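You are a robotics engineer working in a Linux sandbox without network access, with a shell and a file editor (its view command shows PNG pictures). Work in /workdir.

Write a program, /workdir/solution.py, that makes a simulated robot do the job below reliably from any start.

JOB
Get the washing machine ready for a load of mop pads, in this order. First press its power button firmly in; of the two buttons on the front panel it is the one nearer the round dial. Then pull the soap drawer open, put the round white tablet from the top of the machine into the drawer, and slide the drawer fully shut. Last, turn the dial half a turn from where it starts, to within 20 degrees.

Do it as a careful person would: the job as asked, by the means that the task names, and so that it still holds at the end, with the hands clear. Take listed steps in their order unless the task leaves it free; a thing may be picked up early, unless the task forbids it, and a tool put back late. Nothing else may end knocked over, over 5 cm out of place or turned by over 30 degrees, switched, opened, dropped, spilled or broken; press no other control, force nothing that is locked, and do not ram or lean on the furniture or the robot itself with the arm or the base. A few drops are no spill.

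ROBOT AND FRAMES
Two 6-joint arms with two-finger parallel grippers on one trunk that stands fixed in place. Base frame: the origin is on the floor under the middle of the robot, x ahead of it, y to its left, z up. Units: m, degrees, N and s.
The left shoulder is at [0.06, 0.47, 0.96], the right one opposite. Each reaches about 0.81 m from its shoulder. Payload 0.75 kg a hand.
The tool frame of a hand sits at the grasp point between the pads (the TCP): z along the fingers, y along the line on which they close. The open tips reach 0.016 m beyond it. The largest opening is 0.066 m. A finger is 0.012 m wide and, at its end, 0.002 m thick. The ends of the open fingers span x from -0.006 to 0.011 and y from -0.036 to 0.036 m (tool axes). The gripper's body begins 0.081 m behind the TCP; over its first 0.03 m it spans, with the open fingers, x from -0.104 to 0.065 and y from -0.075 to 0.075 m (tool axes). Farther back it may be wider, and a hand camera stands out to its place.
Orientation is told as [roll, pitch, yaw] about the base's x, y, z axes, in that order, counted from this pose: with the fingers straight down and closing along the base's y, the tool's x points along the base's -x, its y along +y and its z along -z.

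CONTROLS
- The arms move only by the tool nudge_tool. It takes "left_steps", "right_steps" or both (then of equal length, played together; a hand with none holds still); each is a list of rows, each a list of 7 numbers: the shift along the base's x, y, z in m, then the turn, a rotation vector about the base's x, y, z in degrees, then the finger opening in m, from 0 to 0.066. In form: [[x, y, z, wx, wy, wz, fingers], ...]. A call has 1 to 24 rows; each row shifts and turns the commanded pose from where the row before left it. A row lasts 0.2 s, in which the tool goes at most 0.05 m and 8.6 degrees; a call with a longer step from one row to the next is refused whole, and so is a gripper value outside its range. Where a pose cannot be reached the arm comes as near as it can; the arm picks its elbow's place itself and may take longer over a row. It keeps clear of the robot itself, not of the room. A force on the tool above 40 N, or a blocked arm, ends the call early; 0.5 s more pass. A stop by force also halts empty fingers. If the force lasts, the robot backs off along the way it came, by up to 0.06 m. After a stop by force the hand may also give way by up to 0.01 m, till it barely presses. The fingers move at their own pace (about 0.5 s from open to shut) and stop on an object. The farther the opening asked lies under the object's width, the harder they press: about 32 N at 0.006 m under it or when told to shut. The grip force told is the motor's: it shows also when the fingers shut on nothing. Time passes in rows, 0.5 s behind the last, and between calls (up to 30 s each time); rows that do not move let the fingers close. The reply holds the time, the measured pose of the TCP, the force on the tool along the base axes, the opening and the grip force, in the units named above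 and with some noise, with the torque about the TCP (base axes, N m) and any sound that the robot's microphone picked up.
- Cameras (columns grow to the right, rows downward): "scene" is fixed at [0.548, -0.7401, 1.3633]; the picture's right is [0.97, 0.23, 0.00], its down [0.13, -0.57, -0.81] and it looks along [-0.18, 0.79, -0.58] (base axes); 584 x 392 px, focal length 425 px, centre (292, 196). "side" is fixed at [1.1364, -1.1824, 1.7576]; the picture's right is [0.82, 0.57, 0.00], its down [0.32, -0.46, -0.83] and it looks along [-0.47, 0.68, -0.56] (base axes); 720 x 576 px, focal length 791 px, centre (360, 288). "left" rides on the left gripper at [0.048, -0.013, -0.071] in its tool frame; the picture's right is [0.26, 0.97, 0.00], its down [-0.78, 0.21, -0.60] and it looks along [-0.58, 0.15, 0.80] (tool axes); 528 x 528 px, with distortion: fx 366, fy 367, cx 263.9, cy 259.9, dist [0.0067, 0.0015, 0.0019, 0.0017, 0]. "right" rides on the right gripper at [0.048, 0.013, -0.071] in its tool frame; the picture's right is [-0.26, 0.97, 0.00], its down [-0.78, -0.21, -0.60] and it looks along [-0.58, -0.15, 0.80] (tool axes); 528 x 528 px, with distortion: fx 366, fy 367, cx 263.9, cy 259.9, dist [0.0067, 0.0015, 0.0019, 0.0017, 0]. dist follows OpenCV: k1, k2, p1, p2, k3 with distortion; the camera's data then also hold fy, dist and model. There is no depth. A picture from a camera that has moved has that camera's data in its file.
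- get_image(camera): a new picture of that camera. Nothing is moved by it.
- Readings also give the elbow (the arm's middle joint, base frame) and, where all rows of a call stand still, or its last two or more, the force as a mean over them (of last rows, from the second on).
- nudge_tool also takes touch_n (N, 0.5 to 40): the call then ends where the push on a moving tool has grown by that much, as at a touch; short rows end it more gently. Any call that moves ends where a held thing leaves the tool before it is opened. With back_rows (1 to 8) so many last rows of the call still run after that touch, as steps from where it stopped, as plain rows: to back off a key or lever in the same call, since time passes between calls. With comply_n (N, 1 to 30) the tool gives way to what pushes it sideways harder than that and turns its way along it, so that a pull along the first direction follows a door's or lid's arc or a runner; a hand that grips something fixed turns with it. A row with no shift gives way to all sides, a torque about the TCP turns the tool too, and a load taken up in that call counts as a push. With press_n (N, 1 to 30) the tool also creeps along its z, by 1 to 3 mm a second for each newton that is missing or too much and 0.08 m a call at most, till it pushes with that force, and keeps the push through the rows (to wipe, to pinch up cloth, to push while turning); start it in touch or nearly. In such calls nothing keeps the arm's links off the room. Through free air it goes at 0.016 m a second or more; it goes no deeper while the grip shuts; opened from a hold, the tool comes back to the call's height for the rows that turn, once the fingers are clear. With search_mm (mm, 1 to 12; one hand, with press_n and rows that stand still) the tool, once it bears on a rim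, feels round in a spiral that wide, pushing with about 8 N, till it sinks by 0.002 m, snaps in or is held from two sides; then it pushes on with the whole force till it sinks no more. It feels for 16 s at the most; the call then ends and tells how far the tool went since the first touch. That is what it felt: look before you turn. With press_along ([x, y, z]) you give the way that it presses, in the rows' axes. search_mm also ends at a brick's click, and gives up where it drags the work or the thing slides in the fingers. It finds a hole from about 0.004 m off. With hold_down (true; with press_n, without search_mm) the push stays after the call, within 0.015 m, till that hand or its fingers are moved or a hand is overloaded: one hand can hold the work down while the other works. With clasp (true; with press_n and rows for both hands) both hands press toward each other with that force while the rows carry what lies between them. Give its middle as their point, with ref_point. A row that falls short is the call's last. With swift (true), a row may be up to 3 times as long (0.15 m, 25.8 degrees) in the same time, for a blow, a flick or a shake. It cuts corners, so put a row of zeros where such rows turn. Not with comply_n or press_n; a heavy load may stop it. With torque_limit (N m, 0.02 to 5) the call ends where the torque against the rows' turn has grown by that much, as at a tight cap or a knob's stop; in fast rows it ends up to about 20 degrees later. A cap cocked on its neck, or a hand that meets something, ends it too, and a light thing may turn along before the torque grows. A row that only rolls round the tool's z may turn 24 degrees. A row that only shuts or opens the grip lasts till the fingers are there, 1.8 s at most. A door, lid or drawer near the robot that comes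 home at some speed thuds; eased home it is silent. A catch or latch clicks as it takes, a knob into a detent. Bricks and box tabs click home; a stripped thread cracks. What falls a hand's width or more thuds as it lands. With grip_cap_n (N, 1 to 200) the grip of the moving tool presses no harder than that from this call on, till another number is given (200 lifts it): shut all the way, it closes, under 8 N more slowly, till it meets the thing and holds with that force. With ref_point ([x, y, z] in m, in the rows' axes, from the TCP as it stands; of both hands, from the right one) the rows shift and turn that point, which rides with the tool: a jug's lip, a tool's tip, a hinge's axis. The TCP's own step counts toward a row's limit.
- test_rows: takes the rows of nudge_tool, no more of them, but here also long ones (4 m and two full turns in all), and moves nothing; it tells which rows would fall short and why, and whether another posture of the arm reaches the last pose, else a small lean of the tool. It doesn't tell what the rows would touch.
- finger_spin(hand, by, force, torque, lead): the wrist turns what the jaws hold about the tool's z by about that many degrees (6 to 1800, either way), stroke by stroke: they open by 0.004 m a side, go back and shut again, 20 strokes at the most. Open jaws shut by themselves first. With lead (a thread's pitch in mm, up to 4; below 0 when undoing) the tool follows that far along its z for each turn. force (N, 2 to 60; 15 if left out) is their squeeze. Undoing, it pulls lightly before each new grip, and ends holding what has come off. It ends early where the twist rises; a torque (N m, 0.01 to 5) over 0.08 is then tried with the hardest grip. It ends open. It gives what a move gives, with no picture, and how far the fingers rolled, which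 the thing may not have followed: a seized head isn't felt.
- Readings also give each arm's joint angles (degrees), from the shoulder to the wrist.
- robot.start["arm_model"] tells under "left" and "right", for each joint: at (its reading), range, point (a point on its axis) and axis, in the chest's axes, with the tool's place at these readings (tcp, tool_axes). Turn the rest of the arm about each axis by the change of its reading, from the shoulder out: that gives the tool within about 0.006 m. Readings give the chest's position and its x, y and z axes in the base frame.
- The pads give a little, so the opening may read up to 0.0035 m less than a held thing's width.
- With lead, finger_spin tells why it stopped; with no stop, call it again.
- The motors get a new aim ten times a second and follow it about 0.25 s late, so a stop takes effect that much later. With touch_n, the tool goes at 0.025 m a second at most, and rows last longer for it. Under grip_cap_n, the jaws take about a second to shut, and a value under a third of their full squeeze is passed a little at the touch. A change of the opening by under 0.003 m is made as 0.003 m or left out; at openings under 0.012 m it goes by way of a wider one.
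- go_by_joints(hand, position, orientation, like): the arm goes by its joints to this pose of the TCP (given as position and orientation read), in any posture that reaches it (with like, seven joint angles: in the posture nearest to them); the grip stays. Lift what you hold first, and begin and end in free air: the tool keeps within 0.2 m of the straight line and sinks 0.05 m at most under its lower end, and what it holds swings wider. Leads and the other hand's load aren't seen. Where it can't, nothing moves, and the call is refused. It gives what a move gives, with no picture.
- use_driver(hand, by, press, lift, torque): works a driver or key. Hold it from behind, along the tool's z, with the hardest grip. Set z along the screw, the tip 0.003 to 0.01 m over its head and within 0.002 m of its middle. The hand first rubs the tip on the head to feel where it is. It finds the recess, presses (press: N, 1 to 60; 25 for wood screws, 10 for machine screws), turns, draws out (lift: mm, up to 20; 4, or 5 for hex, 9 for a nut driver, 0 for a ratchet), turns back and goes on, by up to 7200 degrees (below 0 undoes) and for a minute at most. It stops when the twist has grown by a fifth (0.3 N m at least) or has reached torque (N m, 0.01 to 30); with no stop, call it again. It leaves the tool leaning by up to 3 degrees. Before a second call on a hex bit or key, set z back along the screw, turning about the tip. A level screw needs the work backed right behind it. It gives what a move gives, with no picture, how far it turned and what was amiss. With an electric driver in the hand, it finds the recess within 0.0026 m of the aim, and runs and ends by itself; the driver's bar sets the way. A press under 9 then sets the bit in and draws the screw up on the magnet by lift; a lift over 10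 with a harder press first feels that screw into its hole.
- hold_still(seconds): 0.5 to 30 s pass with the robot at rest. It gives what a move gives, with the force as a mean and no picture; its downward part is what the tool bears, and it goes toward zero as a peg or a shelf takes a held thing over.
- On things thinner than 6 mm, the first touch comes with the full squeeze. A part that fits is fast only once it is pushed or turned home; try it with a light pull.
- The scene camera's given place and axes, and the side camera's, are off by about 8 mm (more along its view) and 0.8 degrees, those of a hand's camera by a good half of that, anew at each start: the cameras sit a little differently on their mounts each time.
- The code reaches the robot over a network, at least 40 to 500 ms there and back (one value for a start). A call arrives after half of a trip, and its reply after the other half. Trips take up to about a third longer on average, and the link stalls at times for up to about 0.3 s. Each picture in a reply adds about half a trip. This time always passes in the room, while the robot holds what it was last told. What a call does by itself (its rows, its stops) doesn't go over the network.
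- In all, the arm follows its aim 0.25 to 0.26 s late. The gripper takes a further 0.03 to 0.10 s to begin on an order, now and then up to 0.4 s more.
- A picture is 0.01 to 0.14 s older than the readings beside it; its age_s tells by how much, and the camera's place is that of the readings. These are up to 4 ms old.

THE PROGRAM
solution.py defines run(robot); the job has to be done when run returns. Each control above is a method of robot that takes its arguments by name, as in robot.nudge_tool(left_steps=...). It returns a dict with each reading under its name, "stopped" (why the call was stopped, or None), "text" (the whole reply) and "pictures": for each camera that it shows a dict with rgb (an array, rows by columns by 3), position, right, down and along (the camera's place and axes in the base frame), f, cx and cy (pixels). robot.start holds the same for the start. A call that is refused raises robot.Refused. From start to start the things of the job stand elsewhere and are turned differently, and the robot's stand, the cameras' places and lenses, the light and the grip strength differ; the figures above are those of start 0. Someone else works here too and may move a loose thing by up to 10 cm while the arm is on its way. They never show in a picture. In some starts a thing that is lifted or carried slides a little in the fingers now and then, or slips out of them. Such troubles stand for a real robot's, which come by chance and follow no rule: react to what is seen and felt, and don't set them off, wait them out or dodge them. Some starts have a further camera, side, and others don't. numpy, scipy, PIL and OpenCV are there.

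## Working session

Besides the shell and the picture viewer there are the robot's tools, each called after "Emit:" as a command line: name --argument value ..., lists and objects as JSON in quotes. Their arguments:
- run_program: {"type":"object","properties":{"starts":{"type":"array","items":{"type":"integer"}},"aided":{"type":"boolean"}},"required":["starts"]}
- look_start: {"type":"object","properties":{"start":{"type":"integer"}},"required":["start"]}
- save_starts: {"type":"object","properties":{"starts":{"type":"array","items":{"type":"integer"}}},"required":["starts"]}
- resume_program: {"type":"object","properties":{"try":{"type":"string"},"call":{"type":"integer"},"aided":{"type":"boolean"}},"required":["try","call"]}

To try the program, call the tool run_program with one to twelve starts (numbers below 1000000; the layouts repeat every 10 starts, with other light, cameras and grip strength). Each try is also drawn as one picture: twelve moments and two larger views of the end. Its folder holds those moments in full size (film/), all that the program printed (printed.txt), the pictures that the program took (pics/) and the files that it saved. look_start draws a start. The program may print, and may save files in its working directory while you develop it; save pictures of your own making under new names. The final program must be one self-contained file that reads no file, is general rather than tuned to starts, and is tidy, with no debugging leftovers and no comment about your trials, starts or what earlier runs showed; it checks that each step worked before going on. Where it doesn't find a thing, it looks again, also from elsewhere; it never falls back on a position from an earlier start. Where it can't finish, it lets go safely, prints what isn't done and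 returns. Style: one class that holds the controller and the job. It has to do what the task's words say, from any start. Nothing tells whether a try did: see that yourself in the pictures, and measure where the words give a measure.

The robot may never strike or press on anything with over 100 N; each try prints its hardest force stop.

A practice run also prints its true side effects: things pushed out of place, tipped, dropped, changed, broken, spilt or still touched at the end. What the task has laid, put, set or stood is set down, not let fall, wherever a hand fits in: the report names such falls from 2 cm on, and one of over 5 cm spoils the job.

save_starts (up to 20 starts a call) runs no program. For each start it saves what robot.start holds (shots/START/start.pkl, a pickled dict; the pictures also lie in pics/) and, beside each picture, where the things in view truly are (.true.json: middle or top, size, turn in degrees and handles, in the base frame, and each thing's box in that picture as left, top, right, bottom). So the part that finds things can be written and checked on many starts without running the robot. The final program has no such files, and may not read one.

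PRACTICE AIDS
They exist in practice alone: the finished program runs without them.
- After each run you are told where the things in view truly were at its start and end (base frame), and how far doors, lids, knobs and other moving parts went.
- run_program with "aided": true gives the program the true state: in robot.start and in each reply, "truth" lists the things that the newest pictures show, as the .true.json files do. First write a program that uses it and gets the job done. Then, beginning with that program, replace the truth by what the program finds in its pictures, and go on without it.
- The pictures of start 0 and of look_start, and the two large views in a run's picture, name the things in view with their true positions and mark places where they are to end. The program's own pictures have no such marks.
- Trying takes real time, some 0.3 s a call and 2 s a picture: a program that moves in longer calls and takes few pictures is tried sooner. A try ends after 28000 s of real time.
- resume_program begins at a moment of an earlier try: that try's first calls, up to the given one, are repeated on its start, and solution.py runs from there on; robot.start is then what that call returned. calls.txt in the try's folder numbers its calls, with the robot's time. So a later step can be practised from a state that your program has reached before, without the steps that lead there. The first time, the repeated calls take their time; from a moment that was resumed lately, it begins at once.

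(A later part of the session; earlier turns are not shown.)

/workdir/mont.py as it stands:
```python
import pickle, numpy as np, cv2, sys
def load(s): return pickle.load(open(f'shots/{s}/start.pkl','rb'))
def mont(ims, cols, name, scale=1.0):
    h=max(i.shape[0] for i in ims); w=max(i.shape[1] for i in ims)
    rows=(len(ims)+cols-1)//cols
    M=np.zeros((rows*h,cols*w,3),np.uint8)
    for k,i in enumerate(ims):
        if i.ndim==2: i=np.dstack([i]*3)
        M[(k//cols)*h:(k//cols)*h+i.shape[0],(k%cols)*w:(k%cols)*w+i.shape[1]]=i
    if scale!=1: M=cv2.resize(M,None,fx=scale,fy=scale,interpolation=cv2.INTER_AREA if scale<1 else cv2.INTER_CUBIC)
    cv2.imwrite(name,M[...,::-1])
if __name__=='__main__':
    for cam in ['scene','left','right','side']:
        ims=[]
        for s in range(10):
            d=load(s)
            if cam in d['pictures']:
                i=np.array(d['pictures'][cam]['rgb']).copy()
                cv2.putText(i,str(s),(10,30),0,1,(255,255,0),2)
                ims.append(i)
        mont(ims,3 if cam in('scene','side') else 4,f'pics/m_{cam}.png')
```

View /workdir/pics/m_side4.png

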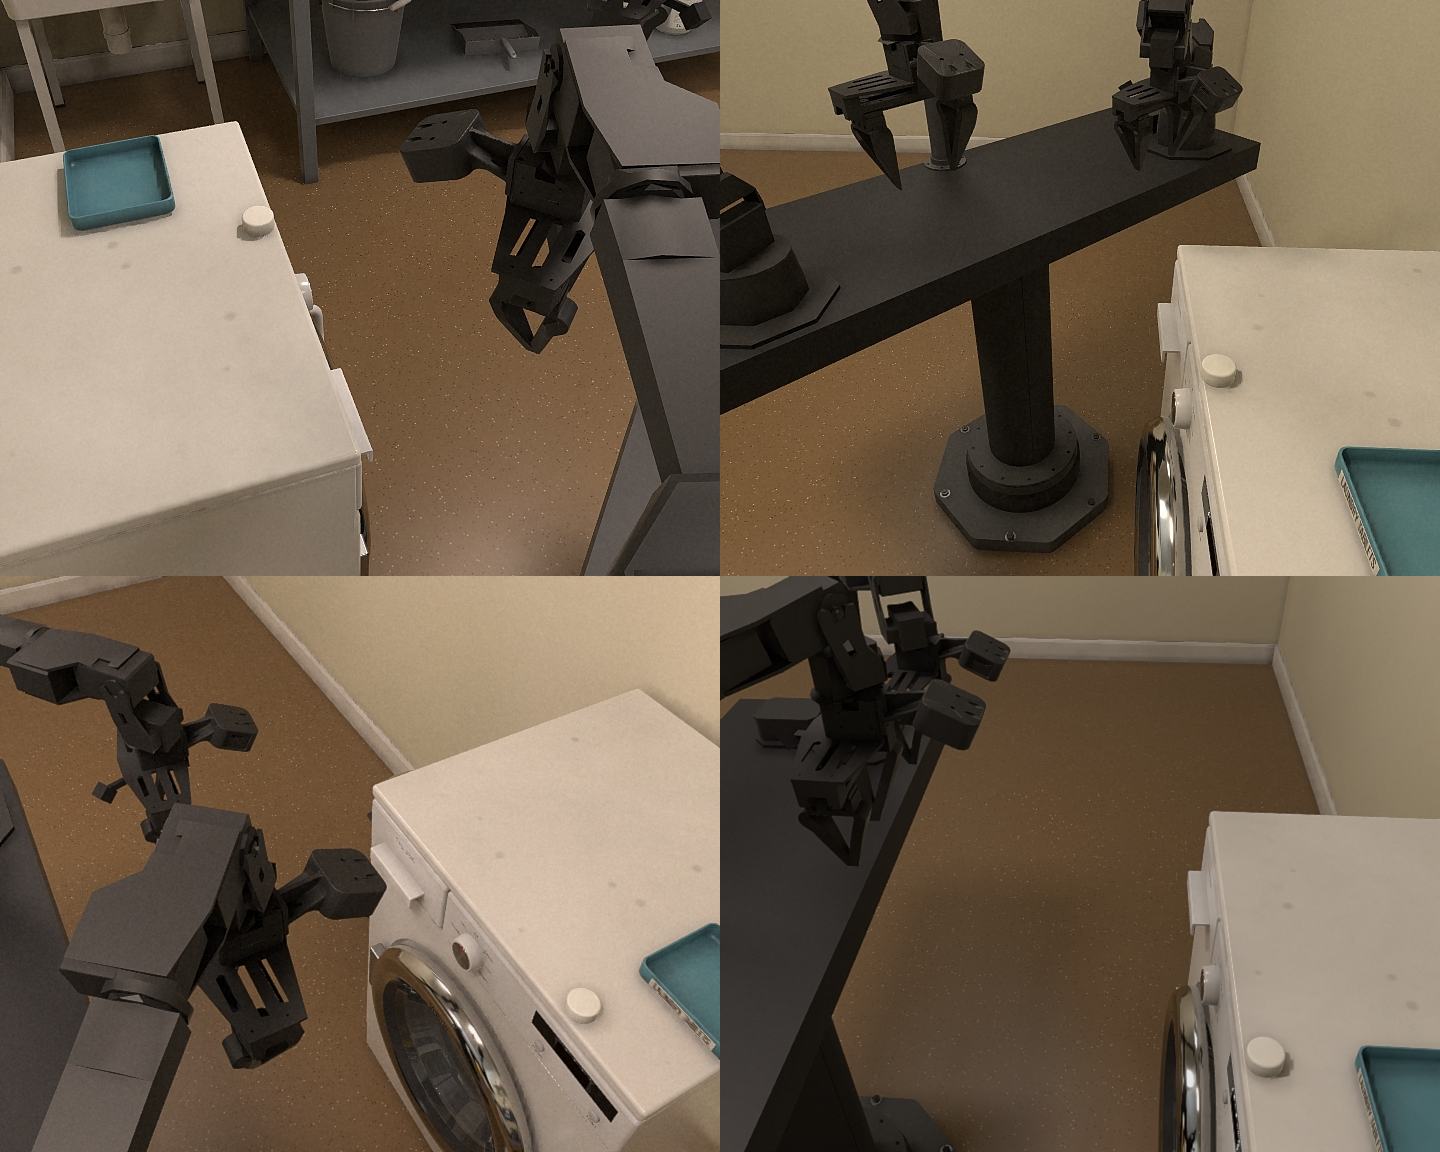

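```bash
cd /workdir; cat > kin.py <<'E'
import numpy as np
from scipy.spatial.transform import Rotation as Rot
R0=np.diag([-1.,1,-1])
def ori2R(o): return Rot.from_euler('xyz',o,degrees=True).as_matrix()@R0
def R2ori(R): return Rot.from_matrix(R@R0.T).as_euler('xyz',degrees=True)
E
python3 -c "
from mont import *
from kin import *
np.set_printoptions(precision=4,suppress=True,linewidth=200)
for s in range(20):
    d=load(s)
    for h in ('left','right'):
        p=d['pictures'][h]; R=ori2R(d[h+'_orientation']); t=np.array(d[h+'_position'])
        print(s,h,R.T@(p['position']-t),R.T@p['along'],R.T@p['right'],p['f'],p['cx'],p['cy'],p.get('dist'),p['rgb'].shape[:2], d[h+'_orientation'])
print(np.array(load(0)['arm_model']['right']['tool_axes']).T, ori2R(load(0)['right_orientation']))
"
```

```text
0 left [ 0.0476 -0.0131 -0.0714] [-0.5763  0.1522  0.8029] [0.2559 0.9666 0.0005] 366.0 263.9 259.9 [0.0067 0.0015 0.0019 0.0017 0.    ] (528, 528) [0.7, 0.4, -0.1]
0 right [ 0.0476  0.013  -0.0705] [-0.5778 -0.1541  0.8016] [-0.2566  0.9665  0.0008] 366.0 263.9 259.9 [0.0067 0.0015 0.0019 0.0017 0.    ] (528, 528) [-0.4, 0.5, 0.2]
1 left [ 0.0485 -0.013  -0.0714] [-0.5768  0.1528  0.8024] [0.2575 0.9663 0.001 ] 366.0 263.9 259.9 [0.0067 0.0015 0.0019 0.0017 0.    ] (528, 528) [0.8, 0.5, -0.1]
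1 right [ 0.0482  0.0123 -0.0705] [-0.5771 -0.1527  0.8023] [-0.2552  0.9669  0.0004] 366.0 263.9 259.9 [0.0067 0.0015 0.0019 0.0017 0.    ] (528, 528) [-0.4, 0.5, 0.1]
2 left [ 0.0483 -0.0131 -0.0714] [-0.577   0.153   0.8022] [0.2567 0.9665 0.0003] 366.0 263.9 259.9 [0.0067 0.0015 0.0019 0.0017 0.    ] (528, 528) [0.7, 0.3, 0.0]
2 right [ 0.0479  0.0119 -0.0705] [-0.5773 -0.1527  0.8022] [-0.2556  0.9667  0.0001] 366.0 263.9 259.9 [0.0067 0.0015 0.0019 0.0017 0.    ] (528, 528) [-0.4, 0.4, 0.1]
3 left [ 0.0481 -0.013  -0.0715] [-0.5762  0.152   0.803 ] [ 0.2551  0.967  -0.0001] 366.0 263.9 259.9 [0.0067 0.0015 0.0019 0.0017 0.    ] (528, 528) [0.8, 0.4, -0.1]
3 right [ 0.0475  0.0125 -0.0704] [-0.5764 -0.1538  0.8025] [-0.2572  0.9664  0.0006] 366.0 263.9 259.9 [0.0067 0.0015 0.0019 0.0017 0.    ] (528, 528) [-0.4, 0.2, 0.1]
4 left [ 0.0478 -0.0124 -0.0714] [-0.5772  0.1514  0.8025] [0.2556 0.9668 0.0015] 366.0 263.9 259.9 [0.0067 0.0015 0.0019 0.0017 0.    ] (528, 528) [0.8, 0.6, -0.1]
4 right [ 0.0483  0.0135 -0.0709] [-0.5771 -0.1544  0.8019] [-0.257   0.9664  0.0012] 366.0 263.9 259.9 [0.0067 0.0015 0.0019 0.0017 0.    ] (528, 528) [-0.3, 0.5, 0.1]
5 left [ 0.0486 -0.0123 -0.0718] [-0.5765  0.1537  0.8025] [ 0.2557  0.9668 -0.0016] 366.0 263.9 259.9 [0.0067 0.0015 0.0019 0.0017 0.    ] (528, 528) [0.5, 0.4, -0.2]
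5 right [ 0.0482  0.0134 -0.0702] [-0.5768 -0.1534  0.8024] [-0.2572  0.9664 -0.0001] 366.0 263.9 259.9 [0.0067 0.0015 0.0019 0.0017 0.    ] (528, 528) [-0.5, 0.3, 0.1]
6 left [ 0.0476 -0.0125 -0.0713] [-0.5761  0.1524  0.8029] [ 0.2544  0.9671 -0.0011] 366.0 263.9 259.9 [0.0067 0.0015 0.0019 0.0017 0.    ] (528, 528) [0.6, 0.5, 0.0]
6 right [ 0.0476  0.0133 -0.0703] [-0.5763 -0.1535  0.8027] [-0.2574  0.9662 -0.    ] 366.0 263.9 259.9 [0.0067 0.0015 0.0019 0.0017 0.    ] (528, 528) [-0.3, 0.3, 0.2]
7 left [ 0.0487 -0.0127 -0.0714] [-0.578   0.1533  0.8016] [ 0.2553  0.9669 -0.0007] 366.0 263.9 259.9 [0.0067 0.0015 0.0019 0.0017 0.    ] (528, 528) [0.5, 0.3, -0.1]
7 right [ 0.0485  0.0124 -0.0706] [-0.5782 -0.1525  0.8015] [-0.2561  0.9666 -0.0009] 366.0 263.9 259.9 [0.0067 0.0015 0.0019 0.0017 0.    ] (528, 528) [-0.4, 0.6, 0.0]
8 left [ 0.0477 -0.0124 -0.0715] [-0.5755  0.1529  0.8034] [ 0.2557  0.9668 -0.0009] 366.0 263.9 259.9 [0.0067 0.0015 0.0019 0.0017 0.    ] (528, 528) [0.5, 0.4, -0.1]
8 right [ 0.048   0.0134 -0.0705] [-0.5756 -0.1531  0.8032] [-0.2571  0.9663 -0.0001] 366.0 263.9 259.9 [0.0067 0.0015 0.0019 0.0017 0.    ] (528, 528) [-0.4, 0.3, 0.0]
9 left [ 0.0475 -0.013  -0.0714] [-0.5766  0.1531  0.8025] [ 0.2564  0.9666 -0.0001] 366.0 263.9 259.9 [0.0067 0.0015 0.0019 0.0017 0.    ] (528, 528) [0.6, 0.5, -0.1]
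9 right [ 0.0476  0.0129 -0.0707] [-0.5764 -0.1535  0.8027] [-0.2565  0.9666  0.0005] 366.0 263.9 259.9 [0.0067 0.0015 0.0019 0.0017 0.    ] (528, 528) [-0.4, 0.4, 0.1]
10 left [ 0.0483 -0.012  -0.0711] [-0.5763  0.1529  0.8028] [ 0.256   0.9667 -0.0002] 366.0 263.9 259.9 [0.0067 0.0015 0.0019 0.0017 0.    ] (528, 528) [0.8, 0.4, 0.0]
10 right [ 0.0487  0.0132 -0.0705] [-0.5764 -0.1521  0.8029] [-0.2553  0.9669 -0.0001] 366.0 263.9 259.9 [0.0067 0.0015 0.0019 0.0017 0.    ] (528, 528) [-0.3, 0.5, 0.1]
11 left [ 0.0484 -0.013  -0.0714] [-0.5769  0.1519  0.8026] [ 0.2536  0.9674 -0.0008] 366.0 263.9 259.9 [0.0067 0.0015 0.0019 0.0017 0.    ] (528, 528) [0.8, 0.4, 0.0]
11 right [ 0.048   0.0122 -0.0704] [-0.5759 -0.1538  0.8028] [-0.258   0.9662 -0.0001] 366.0 263.9 259.9 [0.0067 0.0015 0.0019 0.0017 0.    ] (528, 528) [-0.3, 0.4, 0.1]
12 left [ 0.0487 -0.0132 -0.0715] [-0.5764  0.1527  0.8028] [ 0.2561  0.9667 -0.    ] 366.0 263.9 259.9 [0.0067 0.0015 0.0019 0.0017 0.    ] (528, 528) [0.7, 0.3, -0.1]
12 right [ 0.0484  0.0121 -0.0704] [-0.5772 -0.1534  0.8021] [-0.2558  0.9667  0.0008] 366.0 263.9 259.9 [0.0067 0.0015 0.0019 0.0017 0.    ] (528, 528) [-0.3, 0.4, 0.1]
13 left [ 0.0481 -0.0133 -0.0711] [-0.578   0.1526  0.8017] [ 0.2552  0.9669 -0.0002] 366.0 263.9 259.9 [0.0067 0.0015 0.0019 0.0017 0.    ] (528, 528) [0.8, 0.3, -0.1]
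13 right [ 0.0481  0.012  -0.0704] [-0.5785 -0.1533  0.8012] [-0.2564  0.9666 -0.0002] 366.0 263.9 259.9 [0.0067 0.0015 0.0019 0.0017 0.    ] (528, 528) [-0.4, 0.3, 0.0]
14 left [ 0.0475 -0.0126 -0.0715] [-0.5768  0.1544  0.8022] [ 0.2571  0.9664 -0.0011] 366.0 263.9 259.9 [0.0067 0.0015 0.0019 0.0017 0.    ] (528, 528) [0.6, 0.5, -0.1]
14 right [ 0.0477  0.0132 -0.0706] [-0.5773 -0.1515  0.8023] [-0.2553  0.9669 -0.0011] 366.0 263.9 259.9 [0.0067 0.0015 0.0019 0.0017 0.    ] (528, 528) [-0.2, 0.7, 0.1]
15 left [ 0.0484 -0.0125 -0.0713] [-0.5761  0.1518  0.8032] [0.2551 0.9668 0.0003] 366.0 263.9 259.9 [0.0067 0.0015 0.0019 0.0017 0.    ] (528, 528) [0.7, 0.4, -0.1]
15 right [ 0.049   0.0129 -0.0706] [-0.5766 -0.1555  0.8021] [-0.258   0.9662  0.0018] 366.0 263.9 259.9 [0.0067 0.0015 0.0019 0.0017 0.    ] (528, 528) [-0.4, 0.5, 0.1]
16 left [ 0.048  -0.0122 -0.0713] [-0.576   0.1511  0.8033] [0.2553 0.9669 0.0012] 366.0 263.9 259.9 [0.0067 0.0015 0.0019 0.0017 0.    ] (528, 528) [0.8, 0.4, 0.0]
16 right [ 0.0484  0.0133 -0.0708] [-0.5763 -0.1532  0.8027] [-0.2557  0.9668  0.001 ] 366.0 263.9 259.9 [0.0067 0.0015 0.0019 0.0017 0.    ] (528, 528) [-0.3, 0.5, 0.1]
17 left [ 0.0485 -0.0125 -0.0714] [-0.576   0.1518  0.8032] [ 0.2549  0.967  -0.    ] 366.0 263.9 259.9 [0.0067 0.0015 0.0019 0.0017 0.    ] (528, 528) [0.7, 0.4, 0.0]
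17 right [ 0.0485  0.0127 -0.0707] [-0.5764 -0.1543  0.8025] [-0.2579  0.9662  0.0004] 366.0 263.9 259.9 [0.0067 0.0015 0.0019 0.0017 0.    ] (528, 528) [-0.1, 0.6, 0.1]
18 left [ 0.0477 -0.0124 -0.0714] [-0.5761  0.1539  0.8028] [ 0.2579  0.9662 -0.0001] 366.0 263.9 259.9 [0.0067 0.0015 0.0019 0.0017 0.    ] (528, 528) [0.6, 0.5, -0.2]
18 right [ 0.0481  0.0133 -0.0706] [-0.5761 -0.1533  0.8029] [-0.2557  0.9668  0.0011] 366.0 263.9 259.9 [0.0067 0.0015 0.0019 0.0017 0.    ] (528, 528) [-0.4, 0.4, 0.0]
19 left [ 0.0482 -0.0125 -0.0713] [-0.576   0.1543  0.8028] [ 0.2567  0.9664 -0.0015] 366.0 263.9 259.9 [0.0067 0.0015 0.0019 0.0017 0.    ] (528, 528) [0.6, 0.4, -0.1]
19 right [ 0.0484  0.0123 -0.0706] [-0.576  -0.1514  0.8033] [-0.2553  0.9669 -0.001 ] 366.0 263.9 259.9 [0.0067 0.0015 0.0019 0.0017 0.    ] (528, 528) [-0.4, 0.5, 0.1]
[[-1.     -0.0031 -0.0079]
 [-0.0031  1.     -0.0076]
 [ 0.0079 -0.0076 -0.9999]] [[-1.     -0.0036 -0.0087]
 [-0.0035  1.     -0.007 ]
 [ 0.0087 -0.007  -0.9999]]
```

```bash
cd /workdir; cat > solution.py <<'E'
import numpy as np, pickle
from scipy.spatial.transform import Rotation as Rot
R0=np.diag([-1.,1,-1])
def ori2R(o): return Rot.from_euler('xyz',o,degrees=True).as_matrix()@R0
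def R2ori(R): return Rot.from_matrix(R@R0.T).as_euler('xyz',degrees=True)
def frame(z,x):
    z=np.array(z,float); z/=np.linalg.norm(z); x=np.array(x,float); x-=z*(x@z); x/=np.linalg.norm(x)
    return np.column_stack([x,np.cross(z,x),z])
class B:
    def __init__(s,robot):
        s.r=robot; s.last=robot.start; s.log=[]
    def pose(s,h): return np.array(s.last[h+'_position']),ori2R(s.last[h+'_orientation'])
    def move(s,h,p,R,g=0.066,v=0.03,**kw):
        p0,Ra=s.pose(h); d=p-p0; w=Rot.from_matrix(R@Ra.T).as_rotvec(degrees=True)
        n=int(max(1,np.ceil(np.linalg.norm(d)/v),np.ceil(np.linalg.norm(w)/8)))
        rows=[[*(d/n),*(w/n),g]]*n
        rows=[[float(a) for a in r] for r in rows]
        while rows:
            s.last=s.r.nudge_tool(**{h+'_steps':rows[:24]},**kw); rows=rows[24:]
        p1,R1=s.pose(h)
        print('move',h,np.round(p,3),'err',np.round(p1-p,4),np.round(Rot.from_matrix(R1@R.T).as_rotvec(degrees=True),1),s.last['stopped'],s.last[h+'_joint angles'],s.last[h+'_contact_force'],list(s.last['pictures']))
    def shot(s,c):
        r=s.r.get_image(camera=c); s.log.append((c,r,dict(s.last,pictures=None))); return r
def run(robot):
    b=B(robot)
    print([a for a in dir(robot) if not a.startswith('_')])
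    T={t['name']:t for t in robot.start['truth']}
    dial=T['washing machine program dial']
    n=np.array(dial['axis']); n/=np.linalg.norm(n); up=np.array([0,0,1.]); l=np.cross(up,n)
    o=np.array(dial['pivot'])
    def P(a,bb,z): 
        q=o+a*n+bb*l; q[2]=z; return q
    def Z(pitch): return n*np.cos(np.radians(pitch))-up*np.sin(np.radians(pitch))
    b.move('right',P(-0.2,-0.1,0.9),frame(Z(45),-up))
    print(b.last['text'])
    r=b.shot('right'); print({k:v for k,v in r.items() if k!='pictures'}, r['pictures'].keys())
    print(robot.test_rows(right_steps=[[0.5,0,0,0,0,0,0.066]]))
    b.move('right',P(-0.15,-0.1,0.80),frame(Z(30),-up)); b.shot('right')
    b.move('right',P(-0.10,-0.15,0.76),frame(Z(20),-up)); b.shot('right')
    b.move('right',P(-0.05,-0.155,0.76),frame(Z(10),-up),g=0.0); b.shot('right')
    b.move('right',P(-0.10,0.0,0.77),frame(Z(20),-up)); b.shot('right')
    b.move('right',P(-0.06,0.0,0.776),frame(Z(0),-up)); b.shot('right')
    b.move('right',P(-0.10,0.185,0.75),frame(Z(20),-up)); b.shot('right')
    b.move('right',P(-0.06,0.185,0.70),frame(Z(10),-up)); b.shot('right')
    b.move('right',P(-0.10,0.185,0.751),frame(Z(10),-l)); b.shot('right')
    b.shot('scene')
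    b.move('right',P(-0.06,0.185,0.751),frame(Z(0),-l)); b.shot('right')
    b.shot('side')
    pickle.dump(b.log,open('log.pkl','wb'))
E
```

```text
(no output)
```

Emit:
run_program --starts '[0]' --aided true

```text
start 0: the program ran to its end; ended at 17 s after 23 calls; force stops 0; side effects: none; picture: runs/002_start0/film.png
truly, at the start (base frame, m): washing machine power button middle [0.681, -0.238, 0.76], slid to -0.0 (shut 0.0, open 0.002); washing machine soap drawer middle [0.503, 0.058, 0.77], slid to 0.0 (shut 0.0, open 0.2); laundry tablet middle [0.506, 0.107, 0.86], turned 102.0 degrees; washing machine program dial middle [0.566, -0.134, 0.776], turned to -0.0 degrees (shut 0.0, open 315.0); tablet tray middle [0.668, 0.039, 0.862], turned -135.0 degrees
truly, at the end (base frame, m): washing machine power button middle [0.681, -0.238, 0.76], slid to -0.0 (shut 0.0, open 0.002); washing machine soap drawer middle [0.503, 0.058, 0.77], slid to 0.0 (shut 0.0, open 0.2); laundry tablet middle [0.506, 0.107, 0.86], turned 102.0 degrees; washing machine program dial middle [0.566, -0.134, 0.776], turned to -0.0 degrees (shut 0.0, open 315.0); tablet tray middle [0.668, 0.039, 0.862], turned -135.0 degrees; washing machine start button middle [0.756, -0.312, 0.76], slid to -0.0 (shut 0.0, open 0.002); washing machine door middle [0.577, -0.133, 0.442], turned to 0.0 degrees (shut 0.0, open 130.0)
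truly, parts that move: washing machine power button slides from 0 (shut) to 2 (open) mm: -0 at the start, -0 to -0 on the way, -0 at the end; washing machine soap drawer slides from 0 (shut) to 200 (open) mm: 0 at the start, 0 to 0 on the way, 0 at the end; washing machine program dial turns from 0 (shut) to 315 (open) degrees: -0 at the start, -0 to -0 on the way, -0 at the end; washing machine start button slides from 0 (shut) to 2 (open) mm: -0 at the start, -0 to -0 on the way, -0 at the end; washing machine door turns from 0 (shut) to 130 (open) degrees: 0 at the start, 0 to 0 on the way, 0 at the end
ruth': [{'name': 'washing machine power button', 'centre': [0.681, -0.238, 0.76], 'handles': [[0.68, -0.239, 0.76]], 'moves': 'slides', 'axis': [0.71, 0.71, 0.0], 'now': -0.0, 'shut_open': [0.0, 0.002]}, {'name': 'washing machine soap drawer', 'centre': [0.503, 0.058, 0.77], 'handles': [[0.426, -0.013, 0.751]], 'moves': 'slides', 'axis': [-0.71, -0.71, 0.0], 'now': 0.0, 'shut_open': [0.0, 0.2]}, {'name': 'laundry tablet', 'centre': [0.506, 0.107, 0.86], 'size': [0.04, 0.04, 0.02], 'yaw': 102.0, 'tilt': 0, 'foot_top_z': [0.85, 0.87]}, {'name': 'washing machine program dial', 'centre': [0.566, -0.134, 0.776], 'handles': [[0.565, -0.135, 0.776]], 'moves': 'turns', 'axis': [0.71, 0.71, 0.0], 'pivot': [0.573, -0.127, 0.776], 'now': -0.0, 'shut_open': [0.0, 315.0]}, {'name': 'washing machine start button', 'centre': [0.756, -0.312, 0.76], 'handles': [[0.754, -0.313, 0.76]], 'moves': 'slides', 'axis': [0.71, 0.71, 0.0], 'now': -0.0, 'shut_open': [0.0, 0.002]}, {'name': 'tablet tray', 'centre': [0.668, 0.039, 0.862], 'size': [0.13, 0.15, 0.025], 'yaw': -135.0, 'tilt': 0, 'foot_top_z': [0.85, 0.875]}], 'pictures': {}}
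move right [ 0.538 -0.304  0.8  ] err [-0.0045 -0.0028 -0.0054] [ 0.   1.  -0.5] None [6.9, 36.1, 0.0, 118.4, 126.4, 41.1, -155.4] [-9.2, -1.4, 8.7] []
move right [ 0.608 -0.304  0.76 ] err [-0.0037  0.0034 -0.0013] [0.1 0.1 0.5] None [4.9, 53.0, 0.0, 99.3, 127.7, 50.6, -156.8] [-9.3, -0.6, 8.3] []
move right [ 0.647 -0.272  0.76 ] err [ 0.0028 -0.0051 -0.0016] [-0.1 -0.1 -0.4] None [6.9, 62.2, 0.0, 85.5, 133.2, 55.7, -156.9] [-12.1, -2.2, 9.8] []
move right [ 0.502 -0.198  0.77 ] err [ 0.0002  0.0022 -0.012 ] [-0.2  0.7 -0.1] None [24.6, 47.7, 0.0, 116.9, 156.5, 55.1, -173.2] [7.6, 2.4, -13.6] []
move right [ 0.531 -0.169  0.776] err [0.0015 0.0016 0.0145] [-0.1 -0.5 -0.2] None [26.0, 56.3, 0.0, 107.2, 160.5, 74.7, -175.0] [-6.0, -4.6, 9.7] []
move right [ 0.371 -0.067  0.75 ] err [ 0.1295 -0.0839  0.0184] [ 12.2 -10.1   0. ] None [30.5, 56.5, 0.0, 110.8, 164.5, 73.3, -175.2] [7.2, 3.3, -15.4] []
move right [ 0.4   -0.039  0.7  ] err [ 0.0844 -0.0879  0.0682] [ 5.5 -2.4  1.1] None [34.8, 56.5, 0.0, 110.8, 167.9, 73.0, -175.3] [-1.2, -2.0, 2.0] []
move right [ 0.371 -0.067  0.751] err [ 0.1127 -0.0596  0.0172] [ 67.   62.3 -10.6] None [34.8, 56.5, 0.0, 110.8, 168.0, 73.0, -175.3] [-0.9, -2.3, 2.4] []
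move right [ 0.4   -0.039  0.751] err [ 0.0834 -0.0869  0.0167] [61.6 68.5 -2.4] None [34.9, 56.5, 0.0, 110.8, 167.8, 72.9, -175.3] [-2.4, -1.1, 0.7] []
```

```bash
cd /workdir; ls -R runs/002_start0 | head -70; head -c 3000 runs/002_start0/printed.txt; cat runs/002_start0/calls.txt | cut -c1-200
```

```text
runs/002_start0:
calls.txt
film
film.png
log.pkl
pics
printed.txt
solution.py

runs/002_start0/film:
00_0s.png
01_0s.png
02_6s.png
03_6s.png
04_6s.png
05_11s.png
06_11s.png
07_15s.png
08_15s.png
09_15s.png
10_17s.png
11_17s.png

runs/002_start0/pics:
000_left.json
000_left.png
000_right.json
000_right.png
000_scene.json
000_scene.png
000_side.json
000_side.png
002_right.json
002_right.png
005_right.json
005_right.png
008_right.json
008_right.png
010_right.json
010_right.png
012_right.json
012_right.png
015_right.json
015_right.png
017_right.json
017_right.png
019_right.json
019_right.png
021_right.json
021_right.png
022_scene.json
022_scene.png
024_right.json
024_right.png
025_side.json
025_side.png
['Refused', 'start']
move right [ 0.502 -0.339  0.9  ] err [-0.0004 -0.0019  0.0058] [ 0.3 -0.1  0.8] None [4.5, 11.3, 0.0, 119.5, 68.6, 30.4, -97.3] [1.4, 1.3, 3.8] []
clock: 2.4
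left_position: [0.3491, 0.0612, 1.019]
left_orientation: [0.6, 0.4, -0.1]
left_contact_force: [6.7, -9.4, 5.5]
left_wrist_torque: [0.3, 0.11, 0.03]
left_gripper_width: 0.0659
left_grip_force: 0.1
left_joint angles: [54.8, 30.9, 0.0, 53.0, 0.0, 96.9, 54.6]
left_elbow: [0.1781, 0.3018, 1.187]
right_position: [0.5019, -0.341, 0.9058]
right_orientation: [0.2, -45.3, 45.7]
right_contact_force: [1.4, 1.3, 3.8]
right_wrist_torque: [-0.19, -0.11, -0.16]
right_gripper_width: 0.0659
right_grip_force: 0.1
right_joint angles: [4.5, 11.3, 0.0, 119.5, 68.6, 30.4, -97.3]
right_elbow: [0.1772, -0.4609, 1.2419]
right joints allow a turn about the tool's z of: [270.0, -70.0]
chest position: [-0.0001, 0.0, 0.9601]
chest axes: [[1.0, 0.0, 0.0], [0.0, 1.0, 0.0], [0.0, 0.0, 1.0]]
{'stopped': None, 'text': 'taken', 'taken': '', 'truth': [{'name': 'washing machine power button', 'centre': [0.681, -0.238, 0.76], 'handles': [[0.68, -0.239, 0.76]], 'moves': 'slides', 'axis': [0.71, 0.71, 0.0], 'now': -0.0, 'shut_open': [0.0, 0.002]}, {'name': 'washing machine soap drawer', 'centre': [0.503, 0.058, 0.77], 'handles': [[0.426, -0.013, 0.751]], 'moves': 'slides', 'axis': [-0.71, -0.71, 0.0], 'now': 0.0, 'shut_open': [0.0, 0.2]}, {'name': 'laundry tablet', 'centre': [0.506, 0.107, 0.86], 'size': [0.04, 0.04, 0.02], 'yaw': 102.0, 'tilt': 0, 'foot_top_z': [0.85, 0.87]}, {'name': 'washing machine program dial', 'centre': [0.566, -0.134, 0.776], 'handles': [[0.565, -0.135, 0.776]], 'moves': 'turns', 'axis': [0.71, 0.71, 0.0], 'pivot': [0.573, -0.127, 0.776], 'now': -0.0, 'shut_open': [0.0, 315.0]}, {'name': 'washing machine start button', 'centre': [0.756, -0.312, 0.76], 'handles': [[0.754, -0.313, 0.76]], 'moves': 'slides', 'axis': [0.71, 0.71, 0.0], 'now': -0.0, 'shut_open': [0.0, 0.002]}, {'name': 'tablet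 tray', 'centre': [0.668, 0.039, 0.862], 'size': [0.13, 0.15, 0.025], 'yaw': -135.0, 'tilt': 0, 'foot_top_z': [0.85, 0.875]}]} dict_keys(['right'])
{'stopped': None, 'text': 'right hand would fall short: row 1 (row 1: joint 2 at its end (1 is at the shoulder); short by 0.244 m and 0.0 degrees; no clear posture reaches the last pose from here)', 'right hand would fall short': 'row 1 (row 1: joint 2 at its end (1 is at the shoulder); short by 0.244 m and 0.0 degrees; no clear posture reaches the last pose from here)', 'truth': [{'name': 'washing machine power button', 'centre': [0.681, -0.238, 0.76], 'handles': [[0.68, -0.239, 0.76]], 'moves': 'slides', 'axis': [0.71, 0.71, 0.0], 'now': -0.0, 'shut_open': [0.0, 0.002]}, {'name': 'washing machine soap drawer', 'centre': [0.503, 0.058, 0.77], 'handles': [[0.426, -0.013, 0.751]], 'moves': 'slides', 'axis': [-0.71, -0.71, 0.0], 'now': 0.0, 'shut_open': [0.0, 0.2]}, {'name': 'laundry tablet', 'centre': [0.506, 0.107, 0.86], 'size': [0.04, 0.04, 0.02], 'yaw': 1 2.4 s nudge_tool
2 2.6 s get_image
3 2.9 s test_rows
4 4.5 s nudge_tool
5 4.7 s get_image
6 6.0 s nudge_tool
7 6.3 s get_image
8 7.5 s nudge_tool
9 7.7 s get_image
10 9.6 s nudge_tool
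11 9.8 s get_image
12 11.1 s nudge_tool
13 11.3 s get_image
14 12.5 s nudge_tool
15 12.6 s get_image
16 13.8 s nudge_tool
17 14.0 s get_image
18 14.9 s nudge_tool
19 15.1 s get_image
20 15.3 s get_image
21 16.4 s nudge_tool
22 16.5 s get_image
23 16.8 s get_image
```

View /workdir/runs/002_start0/film.png

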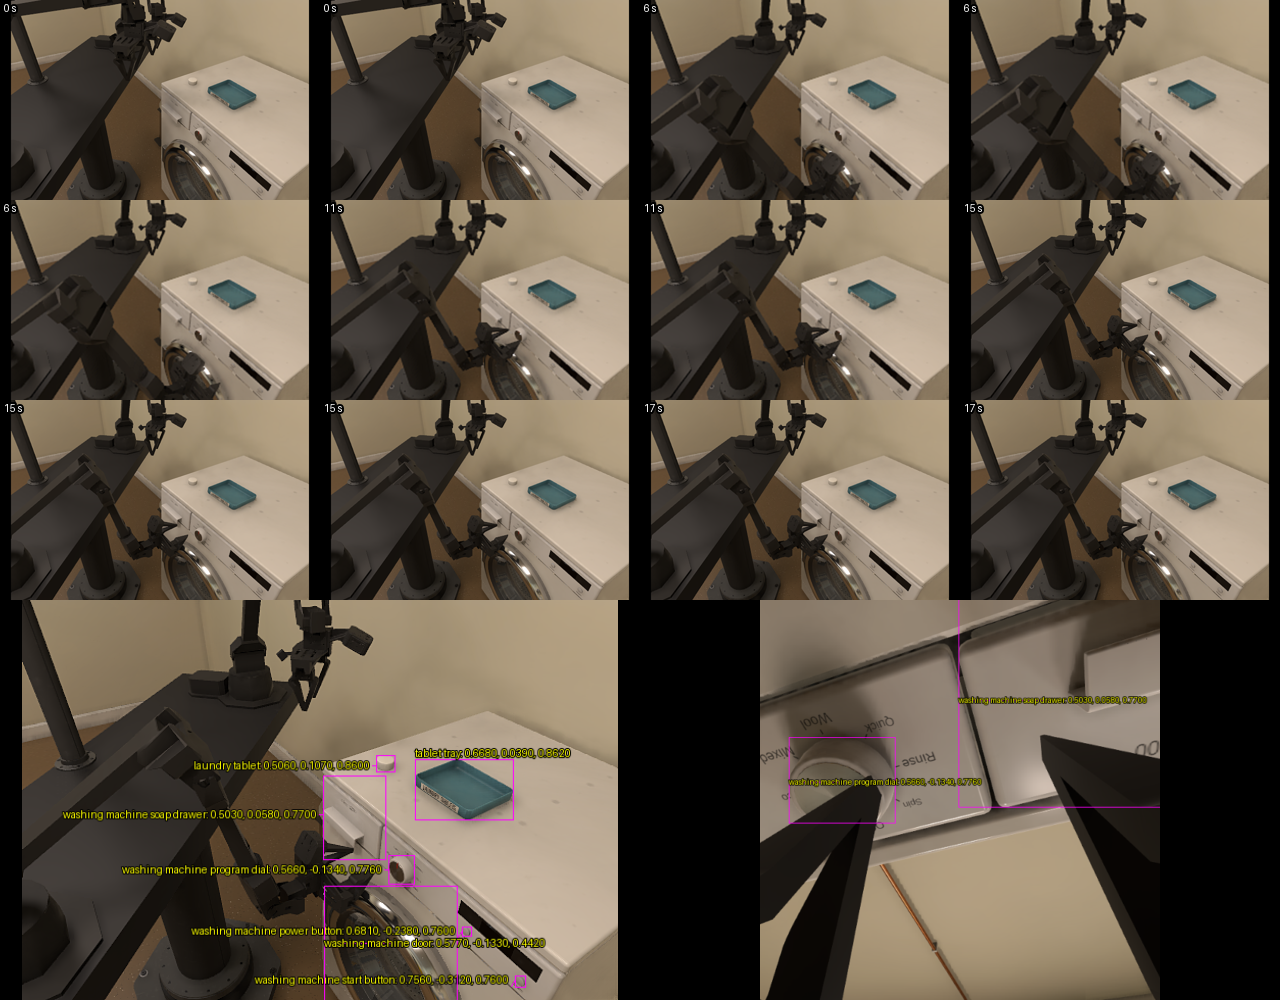

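```bash
cd /workdir; cat > rm.py <<'E'
import sys,glob,cv2,numpy as np
from mont import mont
run=sys.argv[1]; cam=sys.argv[2]; a=int(sys.argv[3]) if len(sys.argv)>3 else 0; b=int(sys.argv[4]) if len(sys.argv)>4 else 100
cols=int(sys.argv[5]) if len(sys.argv)>5 else 3
run=glob.glob(f'runs/{run}*')[0]
fs=sorted(glob.glob(f'{run}/pics/*_{cam}.png'))[a:b]
ims=[]
for f in fs:
    i=cv2.imread(f)[...,::-1].copy(); cv2.putText(i,f.split('/')[-1][:-4],(5,20),0,0.6,(255,255,0),1); ims.append(i)
mont(ims,cols,'pics/m.png',float(sys.argv[6]) if len(sys.argv)>6 else 1.0)
E
python3 rm.py 002 right 1 7
```

```text
(no output)
```

View /workdir/pics/m.png

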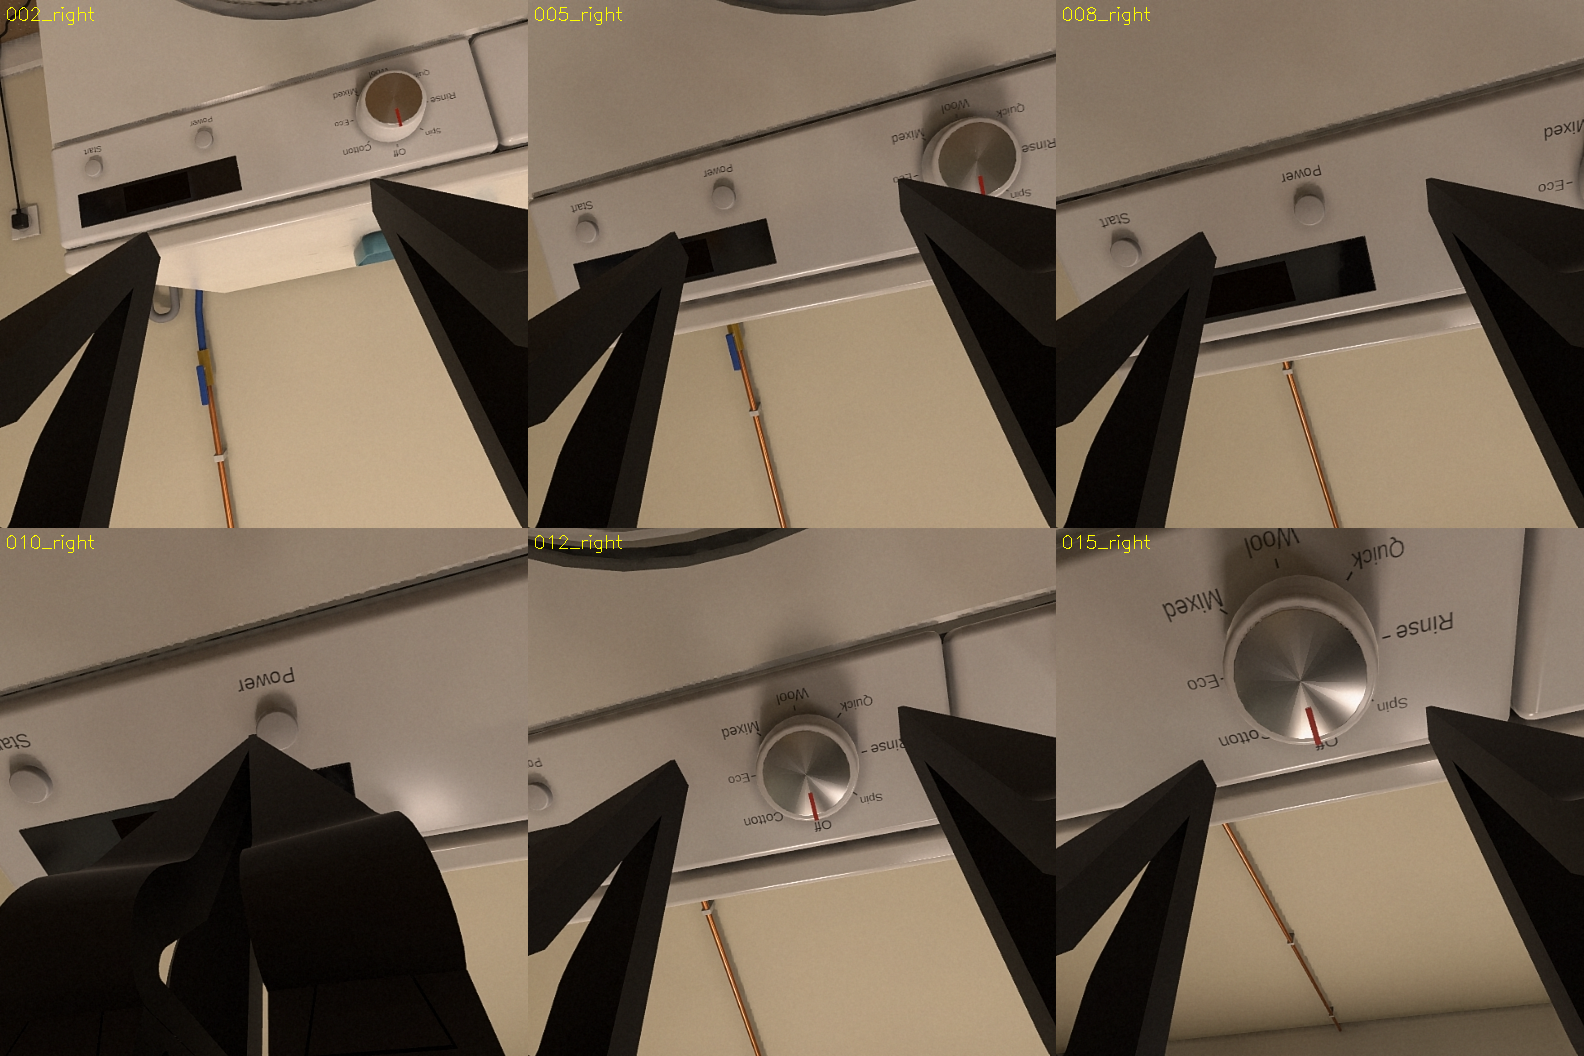

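```bash
cd /workdir; cat >> kin.py <<'E'
def frame(z,x):
    z=np.array(z,float); z/=np.linalg.norm(z); x=np.array(x,float); x-=z*(x@z); x/=np.linalg.norm(x)
    return np.column_stack([x,np.cross(z,x),z])
def rot(axis,deg):
    a=np.asarray(axis,float); return Rot.from_rotvec(a/np.linalg.norm(a)*np.radians(deg)).as_matrix()
def fk(m,q,chest=np.array([0,0,0.96])):
    R=np.eye(3); t=np.zeros(3); pts=[]
    for i in range(7):
        a=np.array(m['axis'][i]); p=np.array(m['point'][i])
        pts.append(R@p+t+chest)
        if np.linalg.norm(a)<0.5: continue
        Ri=rot(a,q[i]-m['at'][i]); t=t+R@(p-Ri@p); R=R@Ri
    return R@np.array(m['tcp'])+t+chest, R@np.array(m['tool_axes']).T, pts
E
python3 -c "
from mont import *
from kin import *
np.set_printoptions(precision=4,suppress=True,linewidth=200)
for s in (0,8):
  d=load(s)
  for h in ('left','right'):
    m=d['arm_model'][h]
    p,R,pts=fk(m,[0]*7); print(h,p,'\n',R,'\n',np.array(pts))
    for j in (0,1,3,4,5,6):
        q=[0]*7;q[j]=10; p2,R2,_=fk(m,q); print(j,Rot.from_matrix(R2@R.T).as_rotvec(degrees=True))
m=load(0)['arm_model']['right']
print(fk(m,[4.5, 11.3, 0.0, 119.5, 68.6, 30.4, -97.3])[0])
"
```

```text
left [0.1196 0.47   1.7599] 
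 [[ 1.      0.0007 -0.0007]
 [-0.0007  1.      0.    ]
 [ 0.0007 -0.      1.    ]] 
 [[0.06   0.47   0.9119]
 [0.06   0.47   0.96  ]
 [0.06   0.47   0.96  ]
 [0.1195 0.4701 1.26  ]
 [0.1196 0.47   1.46  ]
 [0.1196 0.47   1.5601]
 [0.1196 0.47   1.6649]]
0 [  0.  -0. -10.]
1 [-0.0002 10.      0.    ]
3 [-0.0002 10.     -0.    ]
4 [ -0.0018  -0.0002 -10.    ]
5 [-0.0002 10.     -0.    ]
6 [ -0.0009  -0.0002 -10.    ]
right [ 0.1195 -0.4701  1.7597] 
 [[ 1.     -0.0009 -0.0008]
 [ 0.0008  1.     -0.    ]
 [ 0.0008  0.0001  1.    ]] 
 [[ 0.06   -0.47    0.912 ]
 [ 0.06   -0.47    0.96  ]
 [ 0.06   -0.47    0.96  ]
 [ 0.1196 -0.47    1.26  ]
 [ 0.1196 -0.47    1.46  ]
 [ 0.1196 -0.47    1.56  ]
 [ 0.1196 -0.47    1.6647]]
0 [ 0.  0. 10.]
1 [ 0.0001 10.     -0.    ]
3 [ 0.0001 10.      0.    ]
4 [-0.     -0.0002 10.    ]
5 [ 0.0004 10.     -0.0001]
6 [ 0.0003 -0.0003 10.    ]
left [0.1195 0.4699 1.7598] 
 [[ 1.      0.0009 -0.0009]
 [-0.0009  1.      0.    ]
 [ 0.0009  0.0001  1.    ]] 
 [[0.06   0.47   0.912 ]
 [0.06   0.47   0.96  ]
 [0.06   0.47   0.96  ]
 [0.1196 0.47   1.2601]
 [0.1196 0.47   1.4601]
 [0.1196 0.47   1.56  ]
 [0.1197 0.47   1.6648]]
0 [ -0.   0. -10.]
1 [ 0.0002 10.      0.    ]
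3 [ 0.0002 10.      0.    ]
4 [  0.0005  -0.0001 -10.    ]
5 [ 0.0007 10.      0.0001]
6 [  0.0008  -0.0004 -10.    ]
right [ 0.1195 -0.4699  1.7599] 
 [[ 1.     -0.0009 -0.0008]
 [ 0.0008  1.      0.0001]
 [ 0.0008 -0.0001  1.    ]] 
 [[ 0.06   -0.47    0.9119]
 [ 0.06   -0.47    0.96  ]
 [ 0.06   -0.47    0.96  ]
 [ 0.1195 -0.47    1.26  ]
 [ 0.1196 -0.4699  1.46  ]
 [ 0.1195 -0.47    1.5601]
 [ 0.1196 -0.4699  1.6649]]
0 [-0. -0. 10.]
1 [ 0.0001 10.      0.    ]
3 [ 0.0001 10.      0.    ]
4 [-0.0002  0.0005 10.    ]
5 [ 0.0004 10.     -0.0009]
6 [ 0.0003  0.0012 10.    ]
[ 0.5019 -0.3409  0.906 ]
```

```bash
cd /workdir; cat > lib.py <<'E'
import numpy as np, pickle
from scipy.spatial.transform import Rotation as Rot
np.set_printoptions(precision=4,suppress=True,linewidth=200)
R0=np.diag([-1.,1,-1])
UP=np.array([0,0,1.])
def ori2R(o): return Rot.from_euler('xyz',o,degrees=True).as_matrix()@R0
def R2ori(R): return Rot.from_matrix(R@R0.T).as_euler('xyz',degrees=True)
def frame(z,x):
    z=np.array(z,float); z/=np.linalg.norm(z); x=np.array(x,float); x-=z*(x@z); x/=np.linalg.norm(x)
    return np.column_stack([x,np.cross(z,x),z])
def rot(axis,deg):
    a=np.asarray(axis,float); return Rot.from_rotvec(a/np.linalg.norm(a)*np.radians(deg)).as_matrix()
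LO=np.array([-175,-104,0,2,-175,-105,-175.]); HI=np.array([175,70,0,178,175,126,175.])
def ik(h,p,R):
    s=1 if h=='right' else -1
    w=p-0.1997*R[:,2]-np.array([0.06,-0.47*s,0.96])
    r=np.hypot(w[0],w[1]); d=np.hypot(r,w[2]); A=np.hypot(0.3,0.0596); Bq=0.3; off=np.arctan2(0.0596,0.3)
    if d>=A+Bq: return []
    a1=np.arctan2(w[1],w[0])
    e=np.arccos((d*d-A*A-Bq*Bq)/(2*A*Bq)); a2=np.arctan2(r,w[2])-np.arctan2(Bq*np.sin(e),A+Bq*np.cos(e))-off; a4=e+off
    M=Rot.from_euler('ZY',[a1,a2+a4]).as_matrix().T@R
    a6=np.arccos(np.clip(M[2,2],-1,1)); a5=np.arctan2(M[1,2],M[0,2]); a7=np.arctan2(M[2,1],-M[2,0])
    out=[]
    for k in (0,1):
        q=np.degrees([s*a1,a2,0,a4,s*(a5+k*np.pi),a6*(1-2*k),s*(a7+k*np.pi)]); q=(q+180)%360-180
        out.append(q)
    return out
def margin(q): return np.delete(np.minimum(q-LO,HI-q),2).min()
class B:
    def __init__(s,robot):
        s.r=robot; s.last=robot.start; s.log=[]
        s.cmd={h:s.pose(h) for h in('left','right')}
    def pose(s,h): return np.array(s.last[h+'_position']),ori2R(s.last[h+'_orientation'])
    def rep(s,tag,h,p,R):
        p1,R1=s.pose(h)
        print(tag,h,np.round(p,3),'err',np.round(p1-p,4),np.round(Rot.from_matrix(R1@R.T).as_rotvec(degrees=True),1),s.last['stopped'],s.last[h+'_joint angles'],s.last[h+'_contact_force'],'g',s.last[h+'_gripper_width'],s.last[h+'_grip_force'],[ (k,v) for k,v in s.last.items() if 'sound' in k or 'heard' in k])
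    def move(s,h,p,R,g=0.066,v=0.03,**kw):
        p0,Ra=s.cmd[h]; d=p-p0; w=Rot.from_matrix(R@Ra.T).as_rotvec(degrees=True)
        n=int(max(1,np.ceil(np.linalg.norm(d)/v),np.ceil(np.linalg.norm(w)/8)))
        rows=[[*(d/n),*(w/n),g]]*n
        rows=[[float(a) for a in r] for r in rows]
        while rows:
            s.last=s.r.nudge_tool(**{h+'_steps':rows[:24]},**kw); rows=rows[24:]
            if s.last['stopped']: break
        s.cmd[h]=(p,R) if not s.last['stopped'] else s.pose(h)
        s.rep('move',h,p,R)
    def joints(s,h,p,R,k=None):
        qs=[q for q in ik(h,p,R)]
        q=max(qs,key=margin) if k is None else qs[k]
        s.last=s.r.go_by_joints(hand=h,position=[float(a) for a in p],orientation=[float(a) for a in R2ori(R)],like=[float(a) for a in q])
        s.cmd[h]=(p,R); s.rep('joints',h,p,R); print('   wanted',np.round(q,1))
    def shot(s,c):
        r=s.r.get_image(camera=c); s.log.append((c,r,dict(s.last,pictures=None))); return r
E
cat > body.py <<'E'
def run(robot):
    b=B(robot)
    T={t['name']:t for t in robot.start['truth']}
    dial=T['washing machine program dial']
    n=np.array(dial['axis']); n/=np.linalg.norm(n); up=UP; u=np.cross(n,up)
    o=np.array(dial['pivot'])
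    def P(uu,v,z): 
        q=o+v*n+uu*u; q[2]=z; return q
    def Z(pitch,yaw=0): return rot(UP,yaw)@(n*np.cos(np.radians(pitch))-up*np.sin(np.radians(pitch)))
    h='right'
    try:
        b.joints(h,P(0.0,-0.2,0.88),frame(Z(30),-up),1); b.shot(h)
        b.move(h,P(-0.10,-0.16,0.82),frame(Z(30),-up)); b.shot(h)
        b.move(h,P(-0.185,-0.10,0.78),frame(Z(25),-up)); b.shot(h)
        b.move(h,P(-0.185,-0.06,0.74),frame(Z(10),-up)); b.shot(h)
        b.move(h,P(-0.185,-0.08,0.751),frame(Z(10),-u)); b.shot(h)
        b.move(h,P(-0.185,-0.08,0.751),frame(Z(10),-up))
        b.move(h,P(-0.185,-0.08,0.751),frame(Z(10),u)); b.shot(h)
        b.move(h,P(-0.185,-0.05,0.751),frame(Z(0),u)); b.shot(h)
        b.move(h,P(-0.12,-0.06,0.751),frame(Z(0),u)); b.shot(h)
        b.move(h,P(-0.05,-0.08,0.751),frame(Z(0),u)); b.shot(h)
        b.shot('scene')
    finally:
        pickle.dump(b.log,open('log.pkl','wb'))
E
cat lib.py body.py > solution.py; python3 -c "
from lib import *
print(ik('right',np.array([0.5019, -0.341, 0.9058]),ori2R([0.2, -45.3, 45.7])), ik('left',np.array([0.3491, 0.0612, 1.019]),ori2R([0.6, 0.4, -0.1])))"
```

```text
[array([  4.4848,  11.3258,   0.    , 119.5146,  68.6618,  30.3726, -97.3325]), array([   4.4848,   11.3258,    0.    ,  119.5146, -111.3382,  -30.3726,   82.6675])] [array([54.7407, 30.817 ,  0.    , 53.1415, -0.0212, 96.7623, 54.6363]), array([  54.7407,   30.817 ,    0.    ,   53.1415,  179.9788,  -96.7623, -125.3637])]
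```

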